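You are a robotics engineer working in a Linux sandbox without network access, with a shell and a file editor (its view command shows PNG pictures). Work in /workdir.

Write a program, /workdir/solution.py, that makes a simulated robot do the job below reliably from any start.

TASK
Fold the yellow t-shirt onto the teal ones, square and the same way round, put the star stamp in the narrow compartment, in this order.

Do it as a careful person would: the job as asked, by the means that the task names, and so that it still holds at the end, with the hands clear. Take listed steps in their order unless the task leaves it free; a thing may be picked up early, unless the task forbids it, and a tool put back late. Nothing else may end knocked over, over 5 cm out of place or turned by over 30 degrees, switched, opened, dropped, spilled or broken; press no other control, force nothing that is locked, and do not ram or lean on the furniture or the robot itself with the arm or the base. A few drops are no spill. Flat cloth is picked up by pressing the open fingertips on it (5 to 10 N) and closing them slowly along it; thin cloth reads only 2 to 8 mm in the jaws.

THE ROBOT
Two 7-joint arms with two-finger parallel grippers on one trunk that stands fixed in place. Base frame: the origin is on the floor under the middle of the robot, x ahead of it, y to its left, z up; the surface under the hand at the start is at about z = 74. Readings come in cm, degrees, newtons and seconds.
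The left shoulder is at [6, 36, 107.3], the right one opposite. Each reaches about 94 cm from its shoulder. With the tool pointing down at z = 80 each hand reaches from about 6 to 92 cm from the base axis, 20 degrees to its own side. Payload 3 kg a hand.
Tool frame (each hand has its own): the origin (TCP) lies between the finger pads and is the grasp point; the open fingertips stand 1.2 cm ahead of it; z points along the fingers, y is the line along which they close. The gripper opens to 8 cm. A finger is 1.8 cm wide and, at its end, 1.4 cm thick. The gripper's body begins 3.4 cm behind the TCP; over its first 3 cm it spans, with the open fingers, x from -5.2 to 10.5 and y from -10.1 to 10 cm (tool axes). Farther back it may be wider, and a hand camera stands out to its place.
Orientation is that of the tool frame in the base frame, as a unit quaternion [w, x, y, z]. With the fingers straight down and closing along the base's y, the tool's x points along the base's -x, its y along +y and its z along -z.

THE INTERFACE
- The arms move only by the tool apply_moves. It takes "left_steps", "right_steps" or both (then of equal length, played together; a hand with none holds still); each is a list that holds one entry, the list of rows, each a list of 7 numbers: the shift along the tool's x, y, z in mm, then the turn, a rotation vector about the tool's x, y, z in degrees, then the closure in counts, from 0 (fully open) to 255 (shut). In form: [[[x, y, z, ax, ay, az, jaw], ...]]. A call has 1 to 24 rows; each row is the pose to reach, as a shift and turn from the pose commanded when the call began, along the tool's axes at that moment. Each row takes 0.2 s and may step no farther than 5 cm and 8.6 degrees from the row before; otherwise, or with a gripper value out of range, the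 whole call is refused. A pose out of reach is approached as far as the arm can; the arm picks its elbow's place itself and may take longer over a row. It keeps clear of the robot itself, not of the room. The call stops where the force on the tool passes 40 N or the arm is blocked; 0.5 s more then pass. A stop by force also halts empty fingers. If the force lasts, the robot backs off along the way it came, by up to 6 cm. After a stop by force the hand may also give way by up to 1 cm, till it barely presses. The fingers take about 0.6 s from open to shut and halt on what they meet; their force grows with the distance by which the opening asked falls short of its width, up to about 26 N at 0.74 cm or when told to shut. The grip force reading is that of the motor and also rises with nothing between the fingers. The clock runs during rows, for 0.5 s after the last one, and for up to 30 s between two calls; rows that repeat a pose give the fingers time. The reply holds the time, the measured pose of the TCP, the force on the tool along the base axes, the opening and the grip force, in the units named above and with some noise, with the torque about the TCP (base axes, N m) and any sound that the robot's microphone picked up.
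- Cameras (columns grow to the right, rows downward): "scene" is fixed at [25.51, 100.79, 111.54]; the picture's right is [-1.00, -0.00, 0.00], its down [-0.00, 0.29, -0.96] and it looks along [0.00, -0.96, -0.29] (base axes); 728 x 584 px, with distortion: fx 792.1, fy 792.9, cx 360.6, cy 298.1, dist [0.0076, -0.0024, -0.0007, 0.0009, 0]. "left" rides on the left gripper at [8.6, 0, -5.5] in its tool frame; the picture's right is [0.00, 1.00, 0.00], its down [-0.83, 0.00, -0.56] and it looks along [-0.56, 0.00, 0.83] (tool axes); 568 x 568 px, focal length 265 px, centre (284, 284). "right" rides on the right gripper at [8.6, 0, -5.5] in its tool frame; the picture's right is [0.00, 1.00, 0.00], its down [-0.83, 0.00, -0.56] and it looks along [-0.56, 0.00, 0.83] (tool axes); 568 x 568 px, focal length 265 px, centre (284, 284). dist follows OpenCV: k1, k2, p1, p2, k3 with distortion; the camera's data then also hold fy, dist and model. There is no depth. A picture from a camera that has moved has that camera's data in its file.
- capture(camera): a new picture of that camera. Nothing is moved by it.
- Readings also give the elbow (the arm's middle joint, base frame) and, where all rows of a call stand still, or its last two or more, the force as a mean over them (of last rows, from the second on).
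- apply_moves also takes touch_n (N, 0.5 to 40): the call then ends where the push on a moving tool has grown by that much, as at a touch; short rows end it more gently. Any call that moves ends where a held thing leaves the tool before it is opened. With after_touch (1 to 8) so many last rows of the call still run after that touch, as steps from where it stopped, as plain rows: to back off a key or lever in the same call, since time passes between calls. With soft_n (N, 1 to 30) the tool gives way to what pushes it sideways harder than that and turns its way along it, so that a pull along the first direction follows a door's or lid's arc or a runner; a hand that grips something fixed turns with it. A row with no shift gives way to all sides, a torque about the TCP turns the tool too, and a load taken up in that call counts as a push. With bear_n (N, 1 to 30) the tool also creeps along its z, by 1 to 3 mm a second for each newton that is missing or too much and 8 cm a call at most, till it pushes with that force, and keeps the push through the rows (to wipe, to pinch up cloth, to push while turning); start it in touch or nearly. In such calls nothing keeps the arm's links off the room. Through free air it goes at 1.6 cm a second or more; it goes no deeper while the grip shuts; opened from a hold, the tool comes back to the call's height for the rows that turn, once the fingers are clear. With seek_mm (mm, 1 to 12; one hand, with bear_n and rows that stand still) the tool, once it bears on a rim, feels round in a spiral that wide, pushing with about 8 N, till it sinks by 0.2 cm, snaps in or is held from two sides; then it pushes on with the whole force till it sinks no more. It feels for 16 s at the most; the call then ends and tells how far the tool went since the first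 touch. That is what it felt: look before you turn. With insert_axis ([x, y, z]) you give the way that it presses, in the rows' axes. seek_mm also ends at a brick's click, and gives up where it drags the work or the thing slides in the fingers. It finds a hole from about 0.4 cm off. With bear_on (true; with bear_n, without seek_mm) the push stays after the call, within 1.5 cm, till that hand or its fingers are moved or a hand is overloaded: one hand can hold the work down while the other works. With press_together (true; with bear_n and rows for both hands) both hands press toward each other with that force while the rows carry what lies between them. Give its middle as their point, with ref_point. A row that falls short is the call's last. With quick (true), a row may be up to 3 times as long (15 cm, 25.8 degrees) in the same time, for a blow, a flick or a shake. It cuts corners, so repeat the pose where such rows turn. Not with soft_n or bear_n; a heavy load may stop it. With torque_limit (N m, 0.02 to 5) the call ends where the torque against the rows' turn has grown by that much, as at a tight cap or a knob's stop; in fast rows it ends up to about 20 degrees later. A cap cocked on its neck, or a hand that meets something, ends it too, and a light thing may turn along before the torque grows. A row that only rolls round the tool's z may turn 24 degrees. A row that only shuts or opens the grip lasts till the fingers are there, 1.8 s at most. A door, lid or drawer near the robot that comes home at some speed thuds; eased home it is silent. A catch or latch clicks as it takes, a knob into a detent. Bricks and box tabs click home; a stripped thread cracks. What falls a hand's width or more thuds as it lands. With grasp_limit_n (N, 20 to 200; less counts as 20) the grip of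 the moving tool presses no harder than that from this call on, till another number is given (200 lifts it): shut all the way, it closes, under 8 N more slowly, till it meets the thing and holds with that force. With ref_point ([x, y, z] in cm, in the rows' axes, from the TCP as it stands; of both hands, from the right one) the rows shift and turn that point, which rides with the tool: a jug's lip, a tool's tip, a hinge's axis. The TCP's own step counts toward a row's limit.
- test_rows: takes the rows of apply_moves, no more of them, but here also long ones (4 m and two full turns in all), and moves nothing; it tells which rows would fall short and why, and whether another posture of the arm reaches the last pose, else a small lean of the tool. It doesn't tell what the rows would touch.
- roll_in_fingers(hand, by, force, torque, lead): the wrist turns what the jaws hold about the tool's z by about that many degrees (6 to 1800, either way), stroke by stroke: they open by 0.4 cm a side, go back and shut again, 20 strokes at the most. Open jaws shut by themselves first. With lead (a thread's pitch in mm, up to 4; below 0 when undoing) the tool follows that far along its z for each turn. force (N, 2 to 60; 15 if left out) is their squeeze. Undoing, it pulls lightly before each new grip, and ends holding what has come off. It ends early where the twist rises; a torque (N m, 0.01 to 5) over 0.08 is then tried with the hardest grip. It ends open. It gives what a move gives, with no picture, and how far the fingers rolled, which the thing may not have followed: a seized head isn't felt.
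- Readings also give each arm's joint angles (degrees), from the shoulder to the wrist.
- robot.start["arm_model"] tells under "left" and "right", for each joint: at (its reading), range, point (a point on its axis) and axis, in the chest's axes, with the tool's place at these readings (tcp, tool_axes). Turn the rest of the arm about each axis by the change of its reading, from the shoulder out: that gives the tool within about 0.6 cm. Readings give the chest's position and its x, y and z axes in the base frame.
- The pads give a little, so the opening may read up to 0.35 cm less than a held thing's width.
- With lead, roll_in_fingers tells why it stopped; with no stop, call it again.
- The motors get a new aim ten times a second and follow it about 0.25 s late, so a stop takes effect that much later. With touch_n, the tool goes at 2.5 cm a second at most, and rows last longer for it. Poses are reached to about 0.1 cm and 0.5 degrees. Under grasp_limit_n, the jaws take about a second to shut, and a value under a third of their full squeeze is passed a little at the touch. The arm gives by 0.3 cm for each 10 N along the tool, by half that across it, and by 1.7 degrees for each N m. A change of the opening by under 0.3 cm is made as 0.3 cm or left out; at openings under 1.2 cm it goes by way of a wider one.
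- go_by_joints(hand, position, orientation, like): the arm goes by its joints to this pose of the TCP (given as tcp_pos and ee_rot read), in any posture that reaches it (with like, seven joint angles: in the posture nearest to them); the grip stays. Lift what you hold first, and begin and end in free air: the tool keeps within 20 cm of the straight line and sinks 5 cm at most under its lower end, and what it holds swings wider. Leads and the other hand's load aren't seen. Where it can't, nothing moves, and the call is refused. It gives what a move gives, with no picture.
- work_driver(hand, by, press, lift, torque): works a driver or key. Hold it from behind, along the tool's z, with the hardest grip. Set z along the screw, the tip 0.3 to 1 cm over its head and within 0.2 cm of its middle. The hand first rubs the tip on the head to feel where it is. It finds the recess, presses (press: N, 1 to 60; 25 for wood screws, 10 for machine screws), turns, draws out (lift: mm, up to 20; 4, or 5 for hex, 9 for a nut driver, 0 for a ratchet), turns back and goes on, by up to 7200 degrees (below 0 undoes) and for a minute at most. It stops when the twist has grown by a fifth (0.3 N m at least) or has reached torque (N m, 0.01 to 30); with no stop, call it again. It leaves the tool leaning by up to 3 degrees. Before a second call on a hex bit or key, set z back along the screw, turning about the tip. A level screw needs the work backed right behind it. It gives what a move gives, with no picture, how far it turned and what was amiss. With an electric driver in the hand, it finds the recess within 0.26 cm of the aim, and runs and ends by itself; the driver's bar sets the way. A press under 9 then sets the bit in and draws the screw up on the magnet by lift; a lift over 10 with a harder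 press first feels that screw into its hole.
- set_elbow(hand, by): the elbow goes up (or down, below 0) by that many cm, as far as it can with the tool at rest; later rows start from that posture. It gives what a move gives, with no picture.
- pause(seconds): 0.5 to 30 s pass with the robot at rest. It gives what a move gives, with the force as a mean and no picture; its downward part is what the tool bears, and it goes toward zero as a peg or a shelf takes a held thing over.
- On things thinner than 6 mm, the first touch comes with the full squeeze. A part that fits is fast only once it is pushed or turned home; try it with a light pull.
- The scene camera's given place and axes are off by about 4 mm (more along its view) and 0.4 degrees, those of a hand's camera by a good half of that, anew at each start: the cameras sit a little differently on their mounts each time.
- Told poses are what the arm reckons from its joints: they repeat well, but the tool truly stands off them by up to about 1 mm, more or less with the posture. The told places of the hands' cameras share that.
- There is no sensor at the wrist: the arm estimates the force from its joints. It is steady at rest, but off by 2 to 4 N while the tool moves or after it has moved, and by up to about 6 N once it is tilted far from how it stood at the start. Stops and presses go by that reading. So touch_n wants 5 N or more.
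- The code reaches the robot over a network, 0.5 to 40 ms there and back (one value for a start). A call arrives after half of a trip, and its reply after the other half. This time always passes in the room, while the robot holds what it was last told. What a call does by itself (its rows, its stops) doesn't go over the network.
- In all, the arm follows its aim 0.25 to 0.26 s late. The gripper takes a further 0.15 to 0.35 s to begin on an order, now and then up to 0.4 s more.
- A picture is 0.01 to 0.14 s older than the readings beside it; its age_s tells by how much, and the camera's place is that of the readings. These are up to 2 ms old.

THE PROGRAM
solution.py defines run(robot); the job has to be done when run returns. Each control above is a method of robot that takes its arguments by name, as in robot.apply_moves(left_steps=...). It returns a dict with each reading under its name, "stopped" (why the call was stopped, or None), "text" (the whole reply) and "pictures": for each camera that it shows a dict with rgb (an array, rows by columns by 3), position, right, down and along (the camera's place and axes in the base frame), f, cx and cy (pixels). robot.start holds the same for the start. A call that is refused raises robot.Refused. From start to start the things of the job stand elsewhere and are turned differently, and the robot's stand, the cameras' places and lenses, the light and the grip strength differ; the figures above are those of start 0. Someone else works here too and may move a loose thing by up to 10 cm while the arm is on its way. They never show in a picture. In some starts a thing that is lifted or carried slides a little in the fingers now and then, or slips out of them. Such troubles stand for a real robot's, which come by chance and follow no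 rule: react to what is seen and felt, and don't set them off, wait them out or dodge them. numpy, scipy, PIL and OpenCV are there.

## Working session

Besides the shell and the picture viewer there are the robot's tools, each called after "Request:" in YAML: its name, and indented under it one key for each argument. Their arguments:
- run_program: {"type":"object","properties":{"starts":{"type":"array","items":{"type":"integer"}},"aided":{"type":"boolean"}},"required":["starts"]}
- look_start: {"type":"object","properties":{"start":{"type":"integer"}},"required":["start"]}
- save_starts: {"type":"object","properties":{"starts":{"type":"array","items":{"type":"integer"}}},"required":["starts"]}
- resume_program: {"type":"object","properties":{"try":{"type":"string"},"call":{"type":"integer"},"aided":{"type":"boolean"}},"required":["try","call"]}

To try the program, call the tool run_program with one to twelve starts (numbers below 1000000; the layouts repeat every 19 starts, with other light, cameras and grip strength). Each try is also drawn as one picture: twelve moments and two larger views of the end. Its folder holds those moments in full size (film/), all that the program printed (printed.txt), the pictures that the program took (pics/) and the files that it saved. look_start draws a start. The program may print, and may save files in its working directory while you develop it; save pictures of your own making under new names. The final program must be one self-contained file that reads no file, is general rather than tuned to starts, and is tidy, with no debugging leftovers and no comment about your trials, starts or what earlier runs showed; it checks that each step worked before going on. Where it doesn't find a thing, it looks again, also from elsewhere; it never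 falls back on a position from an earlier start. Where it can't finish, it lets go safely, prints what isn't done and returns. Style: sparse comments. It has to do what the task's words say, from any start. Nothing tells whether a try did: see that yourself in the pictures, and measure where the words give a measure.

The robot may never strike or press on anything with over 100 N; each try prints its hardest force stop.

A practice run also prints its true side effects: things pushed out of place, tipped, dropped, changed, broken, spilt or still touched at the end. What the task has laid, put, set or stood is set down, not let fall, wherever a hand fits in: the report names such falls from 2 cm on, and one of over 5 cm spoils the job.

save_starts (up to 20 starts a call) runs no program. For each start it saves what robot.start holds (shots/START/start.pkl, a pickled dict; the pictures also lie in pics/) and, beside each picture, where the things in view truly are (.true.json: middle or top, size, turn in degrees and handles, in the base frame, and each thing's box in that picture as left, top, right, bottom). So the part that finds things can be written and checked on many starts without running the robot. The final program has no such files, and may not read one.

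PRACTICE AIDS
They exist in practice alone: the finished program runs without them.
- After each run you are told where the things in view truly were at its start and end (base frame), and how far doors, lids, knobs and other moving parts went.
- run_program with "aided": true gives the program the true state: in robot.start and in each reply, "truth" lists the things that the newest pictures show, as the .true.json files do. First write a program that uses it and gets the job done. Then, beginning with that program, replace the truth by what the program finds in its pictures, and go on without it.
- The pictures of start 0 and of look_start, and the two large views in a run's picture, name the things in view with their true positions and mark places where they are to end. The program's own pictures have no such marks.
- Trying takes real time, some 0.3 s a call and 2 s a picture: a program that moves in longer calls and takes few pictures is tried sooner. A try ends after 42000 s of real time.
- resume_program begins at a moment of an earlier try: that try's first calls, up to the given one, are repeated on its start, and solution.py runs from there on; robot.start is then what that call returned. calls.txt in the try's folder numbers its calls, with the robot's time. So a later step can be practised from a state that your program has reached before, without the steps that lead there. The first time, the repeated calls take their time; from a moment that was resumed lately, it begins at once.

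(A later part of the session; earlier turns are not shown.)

```bash
cd /workdir && cat src/base.py src/act.py src/job.py
```

```text
"""Spread and fold the yellow t-shirt, lay it on the teal pile, then put the stamp in the narrow compartment."""
import math
from collections import namedtuple

import cv2
import numpy as np
from scipy import ndimage, optimize
from scipy.spatial.transform import Rotation as Rot

HANDS = ("left", "right")
OTHER = {"left": "right", "right": "left"}
SIDE = {"left": 1.0, "right": -1.0}
UP = np.array([0.0, 0.0, 1.0])
TOOL_LENGTH, WRIST_OFFSET, ARM_FOLDED, ARM_SPAN = 20.7, 8.8, 23.0, 70.5
TIP = 1.4
HAND_BOX = np.array([[x, y, z] for x in (-5.2, 10.5) for y in (-10.1, 10.1) for z in (-3.4, -9.0)])

# yaw: where the hand's camera looks, in degrees; tilt: how far and which way the fingers lean from straight down
Pose = namedtuple("Pose", "p yaw tilt gap", defaults=(None,) * 4)


class Trouble(Exception):
    """A step did not work and has to be tried anew."""


def unit(v):
    v = np.asarray(v, float)
    return v / (np.linalg.norm(v) + 1e-12)


def heading(deg):
    return np.array([math.cos(math.radians(deg)), math.sin(math.radians(deg))])


def bearing(v):
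    return math.degrees(math.atan2(v[1], v[0]))


def wrap(deg):
    return (deg + 180.0) % 360.0 - 180.0


def left_of(v):
    return np.array([-v[1], v[0]])


def at(xy, z):
    return np.array([xy[0], xy[1], z], float)


def for_hand(value, h):
    return value[h] if isinstance(value, dict) else value


def tool_axes(yaw, tilt):
    lean = Rot.from_rotvec([tilt[1], -tilt[0], 0.0], degrees=True)
    return (lean * Rot.from_euler("z", yaw, degrees=True)).as_matrix() @ np.diag([-1.0, 1.0, -1.0])


def angle_between(a, b):
    return math.degrees(math.acos(np.clip((np.trace(a.T @ b) - 1) / 2, -1, 1)))


class Arms:
    """Moves both hands through poses given in the base frame."""

    def __init__(self, robot):
        self.robot = robot
        self.state = dict(robot.start)
        chest = np.array(robot.start["chest position"], float)
        self.shoulder = {h: chest + robot.start["arm_model"][h]["point"][0] for h in HANDS}
        self.aim_gap = {h: self.gap(h) for h in HANDS}
        self.turn = {h: 0.0 for h in HANDS}

    def note(self, reply):
        self.state.update(reply)
        return reply

    def pos(self, h):
        return np.array(self.state[h + "_tcp_pos"], float)

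    def axes(self, h):
        w, x, y, z = self.state[h + "_ee_rot"]
        return Rot.from_quat([x, y, z, w]).as_matrix()

    def gap(self, h):
        return self.state[h + "_finger_gap"]

    def pose(self, h):
        axes = self.axes(h)
        tilt = unit(axes[:2, 2]) * math.degrees(math.acos(np.clip(-axes[2, 2], -1, 1)))
        flat = axes.T @ tool_axes(0.0, tilt)
        yaw = math.degrees(math.atan2(flat[1, 0], flat[0, 0]))
        return Pose(self.pos(h), self.turn[h] + wrap(yaw - self.turn[h]), tilt, self.aim_gap[h])

    def azimuth(self, h, p):
        return bearing(np.asarray(p)[:2] - self.shoulder[h][:2])

    def stretch(self, h, p, tilt):
        """How far the wrist is from the shoulder in this pose."""
        size = np.linalg.norm(tilt)
        z = at(unit(tilt) * math.sin(math.radians(size)), -math.cos(math.radians(size)))
        v = p - TOOL_LENGTH * z - self.shoulder[h]
        along = v @ z
        return math.hypot(along, np.linalg.norm(v - along * z) - WRIST_OFFSET)

    def reaches(self, h, p, tilt):
        return ARM_FOLDED <= self.stretch(h, p, tilt) <= ARM_SPAN

    def lean_to_reach(self, h, p, tilt):
        way = heading(self.azimuth(h, p)) * (1 if self.stretch(h, p, tilt) > ARM_FOLDED else -1)
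        for extra in np.arange(0.0, 62.0, 0.5):
            if self.reaches(h, p, tilt + extra * way):
                break
        return tilt + extra * way

    def wrist_allows(self, h, p, yaw):
        return -195 <= SIDE[h] * (yaw - self.azimuth(h, p)) <= 108

    def move(self, step=4.6, hold=0, ease=False, **kw):
        """Go through each hand's poses (fields left out stay as they are); other arguments go to apply_moves."""
        ways = {h: kw.pop(h) for h in HANDS if h in kw}
        ways = {h: w if isinstance(w, list) else [w] for h, w in ways.items()}
        legs = max(len(w) for w in ways.values())
        dense = {h: self._trace(h, w + [Pose()] * (legs - len(w))) for h, w in ways.items()}
        cost = np.max([[max(np.linalg.norm(b[0].p - a[0].p) / step, angle_between(a[1], b[1]) / 7.0, 1e-4)
                        for a, b in zip(d, d[1:])] for d in dense.values()], axis=0)
        run = np.r_[0.0, np.cumsum(cost)]
        if ease:
            pace = np.clip(np.sqrt(np.minimum(run + 0.25, run[-1] - run + 0.08)[1:] / 2.5), 0.1, 1.0)
            run = np.r_[0.0, np.cumsum(cost / pace)]
        stops = [0, len(cost)] if ease else range(0, len(cost) + 1, len(cost) // legs)
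        marks = []
        for a, b in zip(stops, stops[1:]):
            n = max(1, math.ceil(run[b] - run[a] - 0.02))
            marks += list(np.interp(np.linspace(run[a], run[b], n + 1)[1:], run, np.arange(len(run))))
        marks += marks[-1:] * hold
        rows = {h: [self._between(d, m) for m in marks] for h, d in dense.items()}
        size = math.ceil(len(marks) / math.ceil(len(marks) / 24))
        for i in range(0, len(marks), size):
            stopped = self._play({h: r[i:i + size] for h, r in rows.items()}, kw)
            if stopped:
                if "as much as was asked" not in stopped: log(self, "STOP " + stopped[:110], False)  #DBG
                return stopped
        return None

    def go(self, **kw):
        stopped = self.move(**kw)
        if stopped:
            raise Trouble(stopped)

    def _trace(self, h, way):
        a = self.pose(h)
        poses = [a]
        for goal in way:
            b = Pose(*(old if new is None else np.asarray(new, float) for old, new in zip(a, goal)))
            for k in np.linspace(0, 1, 21)[1:]:
                p, yaw, tilt, gap = (u + (v - u) * k for u, v in zip(a, b))
                poses.append(Pose(p, yaw, self.lean_to_reach(h, p, tilt), gap))
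            a = b
        return [(q, tool_axes(q.yaw, q.tilt)) for q in poses]

    @staticmethod
    def _between(dense, mark):
        i = min(int(mark), len(dense) - 2)
        return Pose(*(u + (v - u) * (mark - i) for u, v in zip(dense[i][0], dense[i + 1][0])))

    def _play(self, rows, options):
        steps = {}
        for h, poses in rows.items():
            p0, back = self.pos(h), self.axes(h).T
            steps[h + "_steps"] = [[[*(back @ (q.p - p0) * 10).tolist(),
                                     *Rot.from_matrix(back @ tool_axes(q.yaw, q.tilt)).as_rotvec(degrees=True).tolist(),
                                     round(255 * (1 - float(np.clip(q.gap, 0, 8)) / 8))] for q in poses]]
        reply = self.note(self.robot.apply_moves(**steps, **options))
        for h, poses in rows.items():
            self.turn[h] = float(poses[len(poses) // 2].yaw)
            self.turn[h] = self.pose(h).yaw
            self.aim_gap[h] = float(poses[-1].gap)
        short = [h for h, poses in rows.items() if np.linalg.norm(self.pos(h) - poses[-1].p) > 1.5
                 or angle_between(self.axes(h), tool_axes(poses[-1].yaw, poses[-1].tilt)) > 10]
        if short and not reply["stopped"]: log(self, f"SHORT {short} {[rows[h][-1].p.round() for h in short]} " + " | ".join(l for l in reply["text"].splitlines() if "row" in l)[:600], False)  #DBG
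        return reply["stopped"] or (f"the {short[0]} arm fell short" if short else None)

    def shake(self, hands=HANDS):
        """Swing what the hands hold to and fro."""
        swings = [(6, 0), (-6, 0), (-6, 0), (6, 0), (6, 0), (-6, 0), (-6, 0), (0, 5), (0, -5), (0, 5), (0, -5), (0, 0), (0, 0), (0, 0), (0, 0)]
        poses = {h: self.pose(h) for h in hands}
        self._play({h: [q._replace(p=q.p + [x, 0, z]) for x, z in swings] for h, q in poses.items()}, {"quick": True})
        log(self, "shaken")  #DBG

    def upright(self, hands=HANDS):
        """Bring an arm whose elbow has swung aside back into its plain posture."""
        for h in hands:
            joints, pose = self.state[h + "_joint angles"], self.pose(h)
            if abs(joints[2]) > 30:
                out = SIDE[h] * self.azimuth(h, pose.p)
                like = [-out, 0, 0, joints[3], 0, 60, SIDE[h] * pose.yaw - out]
                try:
                    self.note(self.robot.go_by_joints(hand=h, position=pose.p.tolist(), orientation=self.state[h + "_ee_rot"], like=like))
                except self.robot.Refused:
                    self.note(self.robot.set_elbow(hand=h, by=25))
                log(self, f"upright {h} {joints} -> {self.state[h + '_joint angles']}", False)  #DBG

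    def wait(self, seconds):
        self.note(self.robot.pause(seconds=seconds))

    def picture(self, camera):
        pic = self.note(self.robot.capture(camera=camera))["pictures"][camera]
        return {k: np.asarray(v) for k, v in pic.items()} | {"gap": self.state.get(camera + "_finger_gap", 8)}


class Bench(Arms):
    """The hands at the table: looking, pinching, hanging and laying cloth."""

    def __init__(self, robot):
        super().__init__(robot)
        self.table = 74.0
        self.near = self.wall = self.pile = None
        self.doubted = np.zeros(2)

    def parked(self, h):
        return Pose([60, 46 * SIDE[h], self.table + 22], 0, [0, 0], 8)

    def view_pose(self, target, height, back=0.0):
        """The camera this high over the table, with the target in the middle of the free part of its picture."""
        eye = np.array([np.clip(target[0] - back, 34, 70 - 0.35 * height), max(target[1], (self.wall or -60) + 16)])
        tilt = np.array([math.degrees(math.atan2(target[0] - eye[0], height)) - 18, 0.0])
        return Pose(at(eye, self.table + height) - tool_axes(0, tilt) @ [8.6, 0, -5.5], 0, tilt, 8)

    def raised(self, h, height):
        p = self.pos(h)
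        return Pose(at(p, max(p[2], self.table + height)))

    def park(self, h):
        if np.linalg.norm(self.pos(h) - self.parked(h).p) > 2:
            self.go(**{h: [self.raised(h, 14), self.parked(h)]})

    def view(self, h, target, height, back=0.0):
        """A picture from above, with the other hand out of the way."""
        self.park(OTHER[h])
        self.go(**{h: [self.raised(h, 14), self.view_pose(target, height, back)]})
        self.upright()
        return self.picture(h)

    def look(self, target, height=54, level=0.4):
        """Find the shirt, first at the target and then all over the table."""
        places = [([55, -35], 58), ([55, 20], 58), ([85, -25], 50), ([85, 25], 50)]
        for _ in range(7):
            cloth = Cloth(self.view("right" if target[1] < 4 else "left", target, height), self.table + level)
            if cloth.found and cloth.whole:
                return cloth
            if cloth.found:
                target, height = cloth.centre, min(height + 8, 60)
            elif places:
                target, height = places.pop(0)
        if not cloth.found:
            raise Trouble("the yellow shirt is not in view")
        return cloth

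    def find_table(self):
        for target, height, back in (([44, -42], 44, 6), ([38, -45], 36, 0), ([55, -45], 56, 15)):
            near, wall = table_limits(self.view("right", target, height, back), self.table)
            self.near, self.wall = self.near or near, self.wall or wall
            if self.near and self.wall:
                return True
        raise Trouble("the table's edges are not in view")

    def find_pile(self):
        targets = [[55, 22], [60, 45], [60, 0], [75, 22]]
        for target in targets if self.pile is None else [self.pile.centre] + targets:
            first = self.view("left", np.add(target, [0, 9]), 44, 10)
            teal = teal_mask(first["rgb"], unhidden(first))
            if teal.any():
                middle = on_plane(first, np.argwhere(teal).mean(0)[::-1], self.table + 4)
                pile = find_pile([first, self.view("left", middle, 34)])
                if pile is not None and 0 < pile.top - self.table < 20:
                    self.pile = pile
                    log(self, f"pile {pile.centre.round(2)} {pile.turn:.1f} {pile.size.round(2)} ends {pile.end(-1):.2f} {pile.end(1):.2f} top {pile.top:.2f}", False)  #DBG
                    return True
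        raise Trouble("the teal shirts are not in view")

    @property
    def tray(self):
        return Box(self.pile.place([-3, 0]), self.pile.turn, self.pile.size + [11, 4.6])

    @property
    def tray_side(self):
        """y of the tray's corner that is farthest to the right."""
        return min(self.tray.place(self.tray.size / 2 * [[-1, -1], [1, -1]])[:, 1])

    def level_at(self, xy):
        """How high above the table the shirt may lie at this place."""
        return self.pile.top + 0.8 - self.table if self.tray.outside(xy) < 0.5 else 0.0

    @property
    def lane(self):
        """y of the middle of the free stretch between the tray and the wall."""
        return float(np.clip(self.tray_side - 27, self.wall + 38, -12))

    def clear_of_room(self, pose, floor):
        axes = tool_axes(pose.yaw, pose.tilt)
        body = pose.p + HAND_BOX @ axes.T
        wrist = pose.p - TOOL_LENGTH * axes[:, 2]
        return min(body[:, 1].min(), wrist[1] - 8) > self.wall + 1.5 and body[:, 2].min() > floor + 1.0

    def pinch_poses(self, h, p, across, most):
        """Every pose in which this hand can close along `across` at p, with its fingertips nearly level."""
        poses = []
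        for yaw in bearing(across) + np.arange(-450, 451, 180):
            if self.wrist_allows(h, p, yaw):
                out = heading(self.azimuth(h, p)) * (1 if self.stretch(h, p, np.zeros(2)) > ARM_FOLDED else -1)
                ahead, aside = (way * np.sign(way @ out) for way in (heading(yaw), heading(yaw + 90)))
                leans = sorted(((a, b) for a in range(32) for b in range(0, most + 1, 3)), key=lambda lean: lean[0] + 5 * lean[1])
                tries = (Pose(p, yaw, a * ahead + b * aside) for a, b in leans)
                poses.append(next((q for q in tries if self.reaches(h, p, q.tilt) and self.clear_of_room(q, p[2] - TIP)), None))
        return [q for q in poses if q]

    def pinch_pose(self, h, xy, across, prefer=0.0, slack=0, aside=6):
        if xy[0] < self.near - 1:
            return None
        xy = np.array([max(xy[0], self.near + 1.5), xy[1]])
        for turn in sorted(range(-slack, slack + 1, 15), key=abs):
            poses = self.pinch_poses(h, at(xy, self.table + self.level_at(xy) + TIP), heading(bearing(across) + turn), aside)
            if poses:
                return min(poses, key=lambda q: abs(q.yaw - prefer) + 3 * np.linalg.norm(q.tilt))
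        return None

    def pinch(self, poses, cloth=None, width=3.5, above=1.0, still=None):
        """Press the open fingertips on the cloth and shut them; the finger on the side `still` keeps its place."""
        self.go(**{h: [self.raised(h, 10), q._replace(p=q.p + 10 * UP, gap=width)] for h, q in poses.items()})
        if cloth is not None and np.linalg.norm(cloth.centre - self.doubted) > 0.8 and cloth.has_moved(self.picture(next(iter(poses)))):
            self.doubted = cloth.centre
            raise Trouble("the shirt has been moved")
        self.go(**{h: Pose(q.p + above * UP) for h, q in poses.items()})
        for h, q in poses.items():
            self.move(**{h: Pose(at(q.p, self.table + TIP - 1))}, step=0.2, touch_n=6)
            log(self, f"touch {h} z={self.pos(h)[2]:.2f} f={self.state[h + '_force'][2]}", False)  #DBG
        ways = {}
        for h in poses:
            line = self.axes(h)[:2, 1]
            shift = np.zeros(2) if still is None else line * np.sign(line @ for_hand(still, h)) * width / 2
            ways[h] = [Pose(self.pos(h) + at(k * shift, 0), gap=(1 - k) * width) for k in (0, 0, 0, 0.2, 0.4, 0.6, 0.8, 1)]
        on_wood = all(self.pos(h)[2] < self.table + TIP - 0.08 for h in poses)
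        if self.move(**ways, hold=2, bear_n=5 if on_wood else 8):
            self.move(**{h: Pose(at(way[-1].p, self.pos(h)[2] + 0.1), gap=0) for h, way in ways.items()}, hold=4)
        log(self, "pinched")  #DBG
        self.check_holds(poses, "the pinch caught no cloth")

    def holds(self, h):
        return self.aim_gap[h] == 0 and 0.05 < self.gap(h) < 1.8

    def check_holds(self, hands, trouble="the shirt slipped from the fingers"):
        if not all(self.holds(h) for h in hands):
            raise Trouble(trouble)

    def wipe_off(self, hands, way, width=3.0):
        """Open the fingers and draw them off over the edge that they held, which lays it flat."""
        path = ((0, 0, 0.8), (0.4, 0, 1.6), (1.2, 0, width), (2.2, 0, width), (3.2, 0.4, width), (3.8, 2, width), (3.8, 9, width))
        self.go(**{h: [Pose(self.pos(h) + at(way * s, z), gap=gap) for s, z, gap in path] for h in hands})

    def put_down(self):
        """Lay what hangs from the hands on the table and let go of it."""
        holder = next((h for h in HANDS[::-1] if self.holds(h) and self.pos(h)[2] > self.table + 14), None)
        for h in HANDS:
            if h != holder:
                self.move(**{h: Pose(gap=max(self.aim_gap[h], 4))}, hold=2)
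                self.move(**{h: [self.raised(h, 14), self.parked(h)] if holder else self.raised(h, 14)})
        if holder:
            x, y = max(self.near + 12, 44), max(self.lane, -18) if holder == "left" else self.lane
            self.move(**{holder: [self.raised(holder, 45), Pose([x + 18, y, self.table + 56], -60 * SIDE[holder], [0, 0]),
                                  Pose([x + 16, y, self.table + 30]), Pose([x, y, self.table + 6])]})
            self.move(**{holder: Pose(gap=5)}, hold=2)
            self.move(**{holder: self.raised(holder, 16)})
        self.upright()

    def level_pose(self, target, distance, yaw, tilt, rise=0.0):
        """The left hand pointing at the target from the side."""
        return Pose(at(target[:2] - distance * heading(yaw), target[2] + rise), yaw, tilt * heading(yaw), 8)

    def take_lowest(self):
        """Let the shirt hang from the right hand and take its lowest tip with the left; gives the length between them."""
        top = np.array([max(self.near + 15, 50), max(self.lane, -22), self.table + 85])
        views = [self.level_pose(top - 46 * UP, distance, way, 58) for distance, way in ((21, -124), (23, -90), (21, -56))]
        self.go(right=[self.raised("right", 30), Pose(top - 8 * UP, 165, [0, 0])],
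                left=[self.raised("left", 30), views[0]._replace(p=views[0].p + [-6, 10, 0], tilt=views[0].tilt / 2)], ease=True)
        for depth, yaw in ((1.3, 165), (2.0, 110), (2.8, 55)):
            self.go(right=Pose(top, yaw), left=views[0], hold=4)
            self.check_holds(["right"])
            pics = [self.picture("left")]
            for view in views[1:]:
                self.go(left=view)
                pics.append(self.picture("left"))
            tip = lowest_point(pics, self.pos("right"))
            if tip is None or tip[2] < self.table + 24:
                raise Trouble("the hanging shirt has no tip to take")
            log(self, f"tip {tip.round(1)}")  #DBG
            below, grip = (self.level_pose(tip, -0.3, -95, 112, rise) for rise in (-6, depth))
            self.go(left=[self.level_pose(tip, 16, -95, 100, -5), below._replace(gap=6.5)])
            self.go(left=[grip._replace(gap=6.5), Pose(), Pose(gap=0)], step=2.5, hold=3)
            log(self, "took")  #DBG
            if self.holds("left"):
                return np.linalg.norm(self.pos("left") - self.pos("right"))
            self.go(left=[Pose(gap=8), below, self.level_pose(tip, 16, -95, 100, -5), views[0]])
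        raise Trouble("the hanging tip was missed")

    def side_by_side(self, span, x, height, yaws):
        return {h: Pose([x, self.lane + SIDE[h] * span / 2, self.table + height], yaws[h], [0, 0]) for h in HANDS}

    def lay(self, span, drop, yaws):
        """Lay the shirt that hangs from both hands on the table, drawing it toward the robot."""
        end = max(self.near + 5.5, 38)
        reach = self.shoulder["left"][0] + math.sqrt(90.5 ** 2 - (self.lane + span / 2 - self.shoulder["left"][1]) ** 2)
        far = min(end + drop + 6, reach)
        self.go(**self.side_by_side(span, far, drop + 4, yaws), ease=True, hold=2)
        log(self, "hangs")  #DBG
        self.check_holds(HANDS)
        path = [self.side_by_side(span, x, z, yaws) for x, z in ((far - 1, drop - 1), (far - 8, drop - 8), (end + 7, 7.5), (end + 2.5, 3.5), (end, 2.0))]
        self.go(**{h: [q[h] for q in path] for h in HANDS}, step=3.5)
        log(self, "laid")  #DBG
        self.wipe_off(HANDS, heading(180))


class Job(Stamper):
    """Runs the steps in order; each looks first at what the one before has left."""

    def work(self, steps, tries):
        """Go through the steps, each till it says that it is done; gives the last trouble if they run out of tries."""
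        i, mishaps, trouble = 0, 0, "too many tries"
        for _ in range(tries):
            try:
                log(self, "== " + steps[i].__name__, False)  #DBG
                i, mishaps = i + bool(steps[i]()), 0
            except (Trouble, self.robot.Refused) as error:
                log(self, f"TROUBLE {type(error).__name__} {str(error)[:200]}")  #DBG
                trouble, mishaps = str(error), mishaps + 1
                if isinstance(error, Spoilt) or mishaps > 3:
                    i, mishaps = 0, 0
                self.put_down()
            if i == len(steps):
                return None
            if time.time() - T0 > LIMIT: break  #DBG
        return trouble

    def run(self):
        trouble = self.work([self.find_pile, self.find_table], 5)
        log(self, f"limits {self.near} {self.wall} tray {self.tray_side:.1f} lane {self.lane:.1f}", False)  #DBG
        trouble = trouble or self.work([self.spread, self.smooth, self.fold_left, self.fold_right, self.fold_half, self.turn_round, self.stack], 60)
        if trouble:
            print("Not done: the shirt is not on the pile and the stamp is not put away:", trouble)
        else:
            trouble = self.work([self.place_stamp], 7)
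            if trouble:
                print("Not done: the stamp is not in the narrow compartment:", trouble)
        for h in HANDS:
            self.move(**{h: [self.raised(h, 14), self.parked(h)]})
        log(self, "end")  #DBG


def run(robot):
    Job(robot).run()
```

```bash
cd /workdir && cat src/see.py src/shape.py src/dbg.py src/tail.py
```

```text
CELL = 0.2
MAP_X, MAP_Y = (12.0, 112.0), (-88.0, 80.0)


def project(pic, points):
    d = np.asarray(points, float) - pic["position"]
    z = np.maximum(d @ pic["along"], 1e-3)
    return np.stack([pic["cx"] + pic["f"] * (d @ pic["right"]) / z, pic["cy"] + pic["f"] * (d @ pic["down"]) / z], -1)


def ray(pic, uv):
    uv = np.asarray(uv, float)
    return (pic["along"] + (uv[..., :1] - pic["cx"]) / pic["f"] * pic["right"]
            + (uv[..., 1:] - pic["cy"]) / pic["f"] * pic["down"])


def on_plane(pic, uv, z):
    d = ray(pic, uv)
    return pic["position"] + d * (z - pic["position"][2]) / d[..., 2:]


def sample(image, uv, outside=0):
    """Values of a one-channel image at (column, row) places."""
    uv = np.asarray(uv, float)
    return ndimage.map_coordinates(image, [uv[..., 1], uv[..., 0]], order=1, cval=outside)


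def chroma(rgb, blur=0.8):
    """Log ratios red/green and green/blue, which shadows hardly change."""
    im = np.log(cv2.GaussianBlur(rgb.astype(np.float32), (0, 0), blur) + 6)
    return im[..., 0] - im[..., 1], im[..., 1] - im[..., 2]


def yellowness(rgb):
    """High for the shirt and low for wood; where red is overexposed, its usual share stands in."""
    rg, gb = chroma(rgb)
    clipped = np.clip((cv2.GaussianBlur(rgb[..., 0], (0, 0), 0.8) - 225.0) / 20, 0, 1)
    usual = np.median(np.r_[rg[(rg > 0) & (clipped == 0)], 0.0])
    return gb - 1.5 * np.maximum(rg, np.maximum(0.08, clipped * (usual - 0.03)))


def unhidden(pic):
    """The part of a hand camera's picture that the hand leaves free."""
    h, w = pic["rgb"].shape[:2]
    if pic.get("gap", 8) < 7.5:
        return np.repeat(np.arange(h)[:, None] < 0.59 * h, w, 1).astype(np.uint8)
    free = np.array([[0, 0], [1, 0], [1, .76], [.79, .6], [.65, .6], [.65, .76], [.73, .83],
                     [.27, .83], [.35, .76], [.35, .6], [.21, .6], [0, .76]]) * [w, h]
    return cv2.fillPoly(np.zeros((h, w), np.uint8), [free.astype(np.int32)], 1)


def disc(radius):
    return cv2.getStructuringElement(cv2.MORPH_ELLIPSE, (2 * int(round(radius)) + 1,) * 2)


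def largest(mask):
    n, labels, stats, _ = cv2.connectedComponentsWithStats(mask.astype(np.uint8))
    if n < 2:
        return np.zeros(mask.shape, np.uint8)
    return (labels == 1 + np.argmax(stats[1:, cv2.CC_STAT_AREA])).astype(np.uint8)


def yellow_mask(rgb, valid):
    """The largest yellow patch, cut halfway between its own colour and that of its surroundings."""
    y = yellowness(rgb)
    valid = valid > 0
    lit = valid & (rgb.max(-1) > 25)
    if lit.sum() < 500:
        return np.zeros(y.shape, np.uint8)
    top = np.percentile(y[lit], 99.6)
    seed = largest(cv2.morphologyEx(((y > max(top - 0.2, 0.22)) & lit).astype(np.uint8), cv2.MORPH_OPEN, disc(2)))
    if seed.sum() < 150:
        return np.zeros(y.shape, np.uint8)
    inside = np.median(y[seed > 0])
    ring = (cv2.dilate(seed, disc(25)) > 0) & valid & (y < inside - 0.2)
    outside = np.median(y[ring]) if ring.sum() > 50 else inside - 0.4
    mask = ((y > outside + 0.45 * (inside - outside)) & valid).astype(np.uint8)
    mask = cv2.morphologyEx(cv2.morphologyEx(mask, cv2.MORPH_CLOSE, disc(2)), cv2.MORPH_OPEN, disc(1))
    return ndimage.binary_fill_holes(largest(mask)).astype(np.uint8)


def to_map(xy):
    xy = np.asarray(xy, float)
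    return np.stack([(MAP_Y[1] - xy[..., 1]) / CELL, (MAP_X[1] - xy[..., 0]) / CELL], -1)


def from_map(uv):
    uv = np.asarray(uv, float)
    return np.stack([MAP_X[1] - uv[..., 1] * CELL, MAP_Y[1] - uv[..., 0] * CELL], -1)


def plan_view(pic, z):
    """The picture as seen from straight above on the level z (up is away from the robot), and where it is known."""
    cols, rows = np.meshgrid(np.arange(round((MAP_Y[1] - MAP_Y[0]) / CELL)), np.arange(round((MAP_X[1] - MAP_X[0]) / CELL)))
    xy = from_map(np.stack([cols, rows], -1))
    uv = project(pic, np.dstack([xy, np.full(cols.shape, z)])).astype(np.float32)
    return (cv2.remap(pic["rgb"], uv[..., 0], uv[..., 1], cv2.INTER_LINEAR, borderMode=cv2.BORDER_REPLICATE),
            cv2.remap(unhidden(pic), uv[..., 0], uv[..., 1], cv2.INTER_NEAREST))


def outline_of(points, spacing=0.25):
    """Evenly spaced points round a polygon, anticlockwise."""
    if np.sum(points[:, 0] * np.roll(points[:, 1], -1) - points[:, 1] * np.roll(points[:, 0], -1)) < 0:
        points = points[::-1]
    points = np.vstack([points, points[:1]])
    run = np.r_[0, np.cumsum(np.linalg.norm(np.diff(points, axis=0), axis=1))]
    even = np.arange(0, run[-1], spacing)
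    return np.stack([np.interp(even, run, points[:, k]) for k in (0, 1)], -1)


def outline(mask):
    contour = max(cv2.findContours(mask, cv2.RETR_EXTERNAL, cv2.CHAIN_APPROX_NONE)[0], key=len)[:, 0]
    return outline_of(ndimage.gaussian_filter1d(from_map(contour), 1.2, axis=0, mode="wrap"))


Corner = namedtuple("Corner", "p inward angle")


def corners(points, arm=10, blunt=135):
    """The outward corners of an outline."""
    back, ahead = np.roll(points, arm, 0) - points, np.roll(points, -arm, 0) - points
    angle = np.degrees(np.arctan2(ahead[:, 0] * back[:, 1] - ahead[:, 1] * back[:, 0], np.sum(ahead * back, 1))) % 360
    sharp = (angle == ndimage.minimum_filter1d(angle, arm + 1, mode="wrap")) & (angle < blunt)
    return [Corner(points[i], unit(unit(back[i]) + unit(ahead[i])), angle[i]) for i in np.flatnonzero(sharp)]


class Cloth:
    """The yellow shirt as one picture shows it, lying on the level z."""

    def __init__(self, pic, z):
        self.pic = pic  #DBG
        self.z = z
        self.rgb, self.known = plan_view(pic, z)
        self.mask = yellow_mask(self.rgb, self.known)
        self.area = self.mask.sum() * CELL ** 2
        self.found = self.area > 60
        if self.found:
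            self.edge = outline(self.mask)
            self.centre = from_map(np.argwhere(self.mask).mean(0)[::-1])
            self.corners = corners(self.edge)
            self.whole = (cv2.dilate(self.mask, disc(2)) > self.known).sum() < 30
            self.depth = (cv2.distanceTransform(self.mask, cv2.DIST_L2, 5)
                          - cv2.distanceTransform(1 - self.mask, cv2.DIST_L2, 5)) * CELL

    def inside(self, xy):
        """How far points lie inside the outline (below 0: outside)."""
        return sample(self.depth, to_map(np.atleast_2d(xy)), -20.0)

    def has_moved(self, pic):
        """Whether a later picture shows cloth well outside this outline, or none well inside it."""
        now = Cloth(pic, self.z)
        wrong = (now.known > 0) & np.where(now.mask > 0, self.depth < -1.8, self.depth > 1.8)
        log_wrong(wrong.sum() * CELL ** 2)  #DBG
        return wrong.sum() * CELL ** 2 > 20


class Box:
    """A rectangle on the table."""

    def __init__(self, centre, turn, size):
        self.size = np.array(size)
        self.put(centre, turn)

    def put(self, centre, turn):
        self.centre, self.turn = np.array(centre), wrap(turn)
        self.axes = np.array([heading(turn), heading(turn + 90)])

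    def local(self, xy):
        return (xy - self.centre) @ self.axes.T

    def place(self, own):
        return self.centre + np.asarray(own, float) @ self.axes

    def outside(self, xy):
        return np.max(np.abs(self.local(xy)) - self.size / 2, axis=-1)


class Outline(Box):
    """The rectangle that an outline keeps to, with its first axis near `way`."""

    def __init__(self, edge, way):
        centre, size, turn = cv2.minAreaRect(edge.astype(np.float32))
        quarters = round((bearing(way) - turn) / 90)
        guess = [*centre, turn + 90 * quarters, *(size[::-1] if quarters % 2 else size)]
        v = optimize.least_squares(lambda v: Box(v[:2], v[2], v[3:]).outside(edge), guess, loss="soft_l1", f_scale=0.2).x
        super().__init__(v[:2], v[2], v[3:])
        self.own = self.local(edge)
        self.bulge = np.abs(self.own).max(0) - self.size / 2
        self.dent = -self.outside(edge).min()  #DBG

    def end(self, sign, band=6.5):
        """How far the outline reaches along the first axis, near its middle."""
        return sign * np.max(sign * self.own[np.abs(self.own[:, 1]) < band, 0])

    def end_at(self, sign, across):
        """How far the outline reaches along the first axis, this far to the left of its middle."""
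        off = np.where(sign * self.own[:, 0] > 0, np.abs(self.own[:, 1] - across), np.inf)
        return float(np.median(self.own[off < off.min() + 0.9, 0]))

    @property
    def length(self):
        return self.end(1) - self.end(-1)


def patches(mask, least):
    """The middles and areas of the patches of a mask, largest first."""
    _, _, stats, middles = cv2.connectedComponentsWithStats(mask.astype(np.uint8))
    order = 1 + np.argsort(-stats[1:, cv2.CC_STAT_AREA])
    return [(middles[i], stats[i, cv2.CC_STAT_AREA]) for i in order if stats[i, cv2.CC_STAT_AREA] >= least]


def teal_mask(rgb, valid):
    rg, _ = chroma(rgb)
    seed = largest(cv2.morphologyEx(((rg < -0.3) & (valid > 0)).astype(np.uint8), cv2.MORPH_OPEN, disc(3)))
    if seed.sum() < 300:
        return np.zeros(rg.shape, np.uint8)
    mask = (rg < (np.median(rg[seed > 0]) + 0.15) / 2) & (valid > 0)
    return ndimage.binary_fill_holes(largest(cv2.morphologyEx(mask.astype(np.uint8), cv2.MORPH_OPEN, disc(1)))).astype(np.uint8)


def stars(rgb, mask):
    """The red and the blue patches printed on a shirt."""
    rg, gb = chroma(rgb)
    inner = cv2.erode(mask, disc(3)) > 0
    if not inner.any():
        return [], []
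    red = inner & (rg > max(np.median(rg[inner]), 0) + 0.4)
    blue = inner & (gb < min(np.median(gb[inner]), 0) - 0.3)
    return patches(red, 25), patches(blue, 40)


def meeting_point(pics, places):
    """The point nearest to the lines of sight through these places."""
    planes = [np.eye(3) - np.outer(*[unit(ray(pic, uv))] * 2) for pic, uv in zip(pics, places)]
    return np.linalg.solve(sum(planes), sum(m @ pic["position"] for m, pic in zip(planes, pics)))


def star_places(pic, z):
    """Where the blue, the left red and the right red star of the top teal shirt lie, or None."""
    red, blue = stars(pic["rgb"], teal_mask(pic["rgb"], np.ones(pic["rgb"].shape[:2])))
    if len(red) < 2 or not blue:
        return None
    middle, *pair = on_plane(pic, [blue[0][0], red[0][0], red[1][0]], z)[:, :2]
    return np.array([middle, *sorted(pair, key=lambda p: -left_of(2 * middle - sum(pair)) @ p)])


def find_pile(pics):
    """The top teal shirt as a box that points to its collar, and its height, from two pictures."""
    marks = [stars(pic["rgb"], teal_mask(pic["rgb"], unhidden(pic))) for pic in pics]
    if not all(len(red) >= 2 and blue for red, blue in marks):
        return None
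    middle = meeting_point(pics, [blue[0][0] for _, blue in marks])
    rgb, known = plan_view(pics[-1], middle[2] - 0.5)
    mask = teal_mask(rgb, known)
    if not mask.any() or (cv2.dilate(mask, disc(2)) > known).any():
        return None
    places = star_places(pics[-1], middle[2])
    pile = Outline(outline(mask), places[0] - places[1:].mean(0))
    pile.top, pile.marks = middle[2], pile.local(places)
    return pile


def table_limits(pic, z):
    """x of the table's near edge and y of its right edge, where the wood ends; None for one that is not in view."""
    rgb, known = plan_view(pic, z)
    rg, gb = chroma(rgb, 1.5)
    warm = np.where((known > 0) & (cv2.dilate(yellow_mask(rgb, known), disc(5)) == 0), rg + gb, np.nan)

    def end_of_wood(strip):
        profile = np.array([np.nanmedian(line) if np.isfinite(line).sum() > 30 else np.nan for line in strip])
        drop = np.nan_to_num(np.array([profile[i - 12:i - 2].mean() - profile[i + 2:i + 12].mean()
                                       for i in range(12, len(profile) - 12)]))
        i = int(np.argmax(drop))
        steep = np.nan_to_num(profile[i + 4:i + 19] - profile[i + 6:i + 21])
        return i + 5 + int(np.argmax(steep)) if drop[i] > 0.12 else None

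    (c0, r0), (c1, r1) = to_map([[55, -10], [14, -50]]).astype(int)
    row = end_of_wood(warm[r0:r1, c0:c1])
    near = None if row is None else float(from_map([0, r0 + row])[0])
    (c0, r0), (c1, r1) = to_map([[90, -45], [42, -87]]).astype(int)
    col = end_of_wood(warm[r0:r1, c0:c1].T)
    return near, None if col is None else float(from_map([c0 + col, 0])[1])


def lowest_point(pics, top):
    """The lowest tip of the shirt that hangs from `top`, carved out of its silhouettes."""
    span = np.arange(-15, 15.1, 0.4)
    heights = np.arange(top[2] - 62, top[2] - 6, 0.4)
    grid = np.stack(np.meshgrid(top[0] + span, top[1] + span, heights, indexing="ij"), -1)
    miss, seen = np.zeros(grid.shape[:3]), np.zeros(grid.shape[:3])
    for pic in pics:
        free = unhidden(pic)
        mask = yellow_mask(pic["rgb"], np.ones_like(free))
        if not mask.any():
            continue
        uv = project(pic, grid)
        visible = sample(np.maximum(free, mask).astype(np.float32), uv) > 0.5
        away = sample(cv2.distanceTransform(1 - mask, cv2.DIST_L2, 5), uv) * ((grid - pic["position"]) @ pic["along"]) / pic["f"]
        miss = np.maximum(miss, np.where(visible, away, 0))
        seen += visible
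    solid = largest_volume((miss < 0.2) & (seen >= 2))
    if solid is None:
        return None
    floor = np.flatnonzero(solid.any((0, 1)))[0]
    slab = solid[:, :, floor:floor + 4]
    labels, _ = ndimage.label(slab, np.ones((3, 3, 3)))
    tip = np.bincount(labels[:, :, 0][slab[:, :, 0]]).argmax()
    return at(grid[:, :, floor:floor + 4][labels == tip].mean(0), heights[floor])


def largest_volume(solid):
    labels, n = ndimage.label(solid, np.ones((3, 3, 3)))
    return labels == 1 + np.bincount(labels[solid])[1:].argmax() if n else None


# Half the outline of a t-shirt as (along, across), from the middle of the hem to the back of the neck.
HALF_SHIRT = np.array([[0, 0], [0, 15.3], [24.6, 15.6], [24.8, 19.8], [33.3, 24.6], [38, 15], [43, 4.8], [42, 0]])
HEM, SLEEVE, NECK = HALF_SHIRT[1], HALF_SHIRT[4], HALF_SHIRT[6]
KEY_POINTS = [point * [1, side] for point in (HEM, SLEEVE) for side in (1, -1)]
BEND = 1.0


class Pattern:
    """The flat shirt's outline, its corners and the distance from it."""

    def __init__(self, half):
        mask = np.zeros((700, 800), np.uint8)
        self.polygon = np.vstack([half, half[-2:0:-1] * [1, -1]])
        cv2.fillPoly(mask, [np.round(self.pixel(self.polygon)).astype(np.int32)], 1)
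        self.depth = (cv2.distanceTransform(mask, cv2.DIST_L2, 5) - cv2.distanceTransform(1 - mask, cv2.DIST_L2, 5)) / 10
        ends = zip(self.polygon, np.roll(self.polygon, -1, 0))
        self.edge = np.vstack([np.linspace(a, b, max(1, round(np.linalg.norm(b - a) / 1.2)), endpoint=False) for a, b in ends])
        self.corners = corners(outline_of(self.polygon[::-1]))

    @staticmethod
    def pixel(points):
        return points[..., ::-1] * 10 + [400, 130]

    def inside(self, points):
        pixel = self.pixel(points)
        held = np.clip(pixel, 0, [799, 699])
        return sample(self.depth, held) - np.linalg.norm(pixel - held, axis=-1) / 10


PATTERN = Pattern(HALF_SHIRT)


class Lie:
    """How the shirt lies: the middle of its hem, its heading, and one straight crease beyond which it is turned over."""

    def __init__(self, cloth, values):
        self.values = np.asarray(values, float)
        self.origin, self.axes = self.values[:2], np.array([heading(values[2]), heading(values[2] + 90)])
        self.normal, self.offset = heading(values[3]), values[4] + heading(values[3]) @ cloth.centre
        self.cloth = cloth

    def own(self, xy):
        return (xy - self.origin) @ self.axes.T

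    def beyond(self, xy):
        return xy @ self.normal - self.offset

    def mirrored(self, xy):
        return xy - (2 * self.beyond(xy) + BEND)[..., None] * self.normal

    def place(self, points):
        """Where points of the pattern lie."""
        xy = self.origin + np.asarray(points, float) @ self.axes
        return np.where((self.beyond(xy) > -BEND / 2)[..., None], self.mirrored(xy), xy)

    def layers(self, xy):
        """How far places lie inside the part before the crease and inside the part beyond it."""
        return [PATTERN.inside(self.own(q)) for q in (xy, self.mirrored(xy))]

    def misfit(self):
        edge = self.cloth.edge[::4]
        return np.r_[np.minimum(np.maximum(*self.layers(edge)), -self.beyond(edge)),
                     np.minimum(self.cloth.inside(self.place(PATTERN.edge)), 0)]

    @property
    def error(self):
        return float(np.sqrt(np.mean(np.minimum(self.misfit() ** 2, 16))))

    @property
    def turned_over(self):
        """How far the body of the shirt reaches beyond the crease."""
        body = PATTERN.polygon[np.abs(PATTERN.polygon[:, 1]) < HEM[1] + 1]
        return float(np.max(self.beyond(self.origin + body @ self.axes)))

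    @property
    def is_flat(self):
        return self.error < 1.0 and self.turned_over < 2.5

    def crease_at(self, along):
        """How far to the left of the shirt's middle the crease runs."""
        return -self.beyond(self.origin + along * self.axes[0]) / (self.normal @ self.axes[1] + 1e-9)

    def other_way(self):
        """The same lie, with the part beyond the crease taken as the one that stayed."""
        x, y, turn, normal, offset = self.values
        return Lie(self.cloth, [*self.mirrored(self.origin), wrap(2 * normal + 180 - turn), normal, offset])

    def refined(self, weights=1.0):
        fit = optimize.least_squares(lambda v: Lie(self.cloth, v).misfit() * weights, self.values, loss="soft_l1", f_scale=0.5,
                                     x_scale=[1, 1, 3, 3, 1], diff_step=1e-3, max_nfev=25)
        return Lie(self.cloth, fit.x)

    def by_body(self):
        """This lie fitted anew without the sleeves, which often lie short."""
        lie = Lie(self.cloth, [*self.values[:3], 0, 100]) if self.is_flat else self
        for _ in range(2):
            own = np.vstack([lie.own(self.cloth.edge[::4]), PATTERN.edge])
            lie = lie.refined(np.abs(own[:, 1]) < np.where(own[:, 0] > 20, HEM[1] - 1.5, np.inf))
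        return lie


def fit_lie(cloth):
    """The lie that explains the outline best."""
    hull = cv2.approxPolyDP(cv2.convexHull(cloth.edge.astype(np.float32)), 0.8, True)[:, 0]
    creases = [(0.0, 100.0)]
    for a, b in sorted(zip(hull, np.roll(hull, -1, 0)), key=lambda e: -np.linalg.norm(e[1] - e[0]))[:5]:
        normal = unit(left_of(b - a))
        normal *= np.sign(normal @ (a - cloth.centre))
        creases.append((bearing(normal), normal @ (a - cloth.centre)))
    guesses = []
    for seen in cloth.corners:
        for own in PATTERN.corners:
            turn = bearing(seen.inward) - bearing(own.inward)
            origin = seen.p - own.p @ [heading(turn), heading(turn + 90)]
            guesses += [Lie(cloth, [*origin, turn, *crease]) for crease in creases]
    fits = [guess.refined() for guess in sorted(guesses, key=lambda lie: lie.error)[:14]]
    best = min(fits, key=lambda lie: lie.error, default=None)
    return best.other_way() if best and best.beyond(best.origin + NECK[0] / 2 * best.axes[0]) > 0 else best


import time, json, pickle
T0=time.time()
LOG=[]
def tee(g):
    for t in g.state.get('truth',[]):
        if 'yellow' in t['name']: return t
def log(g,tag,full=True):
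    t=tee(g)
    s=f"[{tag}] t={g.state['time_s']} c={getattr(g,'ncall',0)} r={time.time()-T0:.0f}"
    if full:
        s+=f" L={g.pos('left').round(1).tolist()} {g.gap('left')} R={g.pos('right').round(1).tolist()} {g.gap('right')}"+f" j={np.round(g.state['left_joint angles']).astype(int)[[0,1,2,6]].tolist()}{np.round(g.state['right_joint angles']).astype(int)[[0,1,2,6]].tolist()}"
        if t: s+=f"\n     own={t['own_corners']} neck={t['neck']} open={t['lies_open']} top={t['top_z']}"
    open('log.txt','a').write(s.replace(', ',',')+'\n')
_note=Arms.note
def note2(self,reply):
    self.ncall=getattr(self,'ncall',0)+1
    return _note(self,reply)
Arms.note=note2
NSHOW=[0]
def show(g,tag,cloth,pts=(),lie=None,box=None):
    lines=[lie.place(outline_of(PATTERN.polygon))] if lie else []
    if box: lines.append(box.place(box.size/2*np.array([[1,1],[1,-1],[-1,-1],[-1,1]])))
    im=cloth.rgb[:,:,::-1].copy(); im[cloth.known==0]//=2
    if cloth.found: cv2.polylines(im,[to_map(cloth.edge).round().astype(np.int32)],True,(255,0,0),1)
    for l in lines: cv2.polylines(im,[to_map(l).round().astype(np.int32)],True,(0,160,0),1)
    for p in pts: cv2.circle(im,tuple(to_map(p[:2]).round().astype(int).tolist()),4,(0,0,255),1)
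    t=tee(g)
    if t:
        for k,p in enumerate(t['own_corners']+[t['neck']]): cv2.putText(im,'01BAn'[k],tuple(to_map(p[:2]).round().astype(int).tolist()),0,0.4,(255,0,255),1)
    NSHOW[0]+=1
    c=to_map(cloth.centre if cloth.found else [55,-30]).astype(int)
    im=cv2.getRectSubPix(im,(360,360),(float(c[0]),float(c[1])))
    cv2.imwrite(f'v{NSHOW[0]:02d}_{tag}.png',im)
    pickle.dump((cloth.pic,t),open(f'v{NSHOW[0]:02d}_{tag}.pkl','wb'))
STARTS=[[47.78, 8.33], [66.24, 21.4], [40.93, 3.42], [62.84, 13.18], [56.32, 20.18], [62.12, 16.07], [47.88, 7.9], [56.12, 10.8], [59.52, 10.36], [54.21, 27.6], [58.55, 21.29], [40.78, 5.26], [49.71, 17.29], [53.48, 10.39], [56.11, 20.16], [52.8, 9.03], [61.87, 18.37], [64.1, 13.28], [58.08, 23.79]]

def which(robot):
    return int(np.argmin(np.linalg.norm(np.array(STARTS)-robot.start['left_tcp_pos'][:2],axis=1)))

def snap(g,*cams):
    for c in cams: g.robot.capture(camera=c); g.ncall+=1
def resume(robot,k):
    S=pickle.load(open(f'/workdir/shots/{k}/start.pkl','rb'))
    robot.start.update({key:v for key,v in S.items() if key not in robot.start})
    g=Job(robot)
    g.aim_gap={h:(0 if g.gap(h)<1.5 else g.gap(h)) for h in HANDS}
    return g

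def log_wrong(a): open('log.txt','a').write(f'   (hover mismatch {a:.1f})\n')
def pile_of(g,k,run='011'):
    import glob
    fs=sorted(glob.glob(f'/workdir/runs/{run}_start{k}/pics/*left.png'))[1:3]
    pics=[{**{a:np.array(v) if isinstance(v,list) else v for a,v in json.load(open(f[:-4]+'.json')).items()},'rgb':cv2.imread(f)[:,:,::-1].copy()} for f in fs]
    g.pile=find_pile(pics)
def thing(g,name):
    for t in g.state.get('truth',[]):
        if name in t['name']: return t
def log_stamp(g,centre,turn,comp):
    s=thing(g,'stamp'); c=thing(g,'narrow')
    if s: log(g,f"stamp err {(centre-s['centre'][:2]).round(2)} {wrap(4*(turn-s['yaw']))/4:.1f} tilt {s['tilt']} z {s['centre'][2]}",False)
    if c: log(g,f"comp err {(comp.centre-c['top'][:2]).round(2)} {wrap(comp.turn-90-c['yaw']):.1f} local {comp.local(centre).round(2)}",False)


_run=run
def run(robot):
    import traceback
    try: _run(robot)
    except Exception as e:
        open('log.txt','a').write(traceback.format_exc()); print('CRASH',repr(e)[:100])
```

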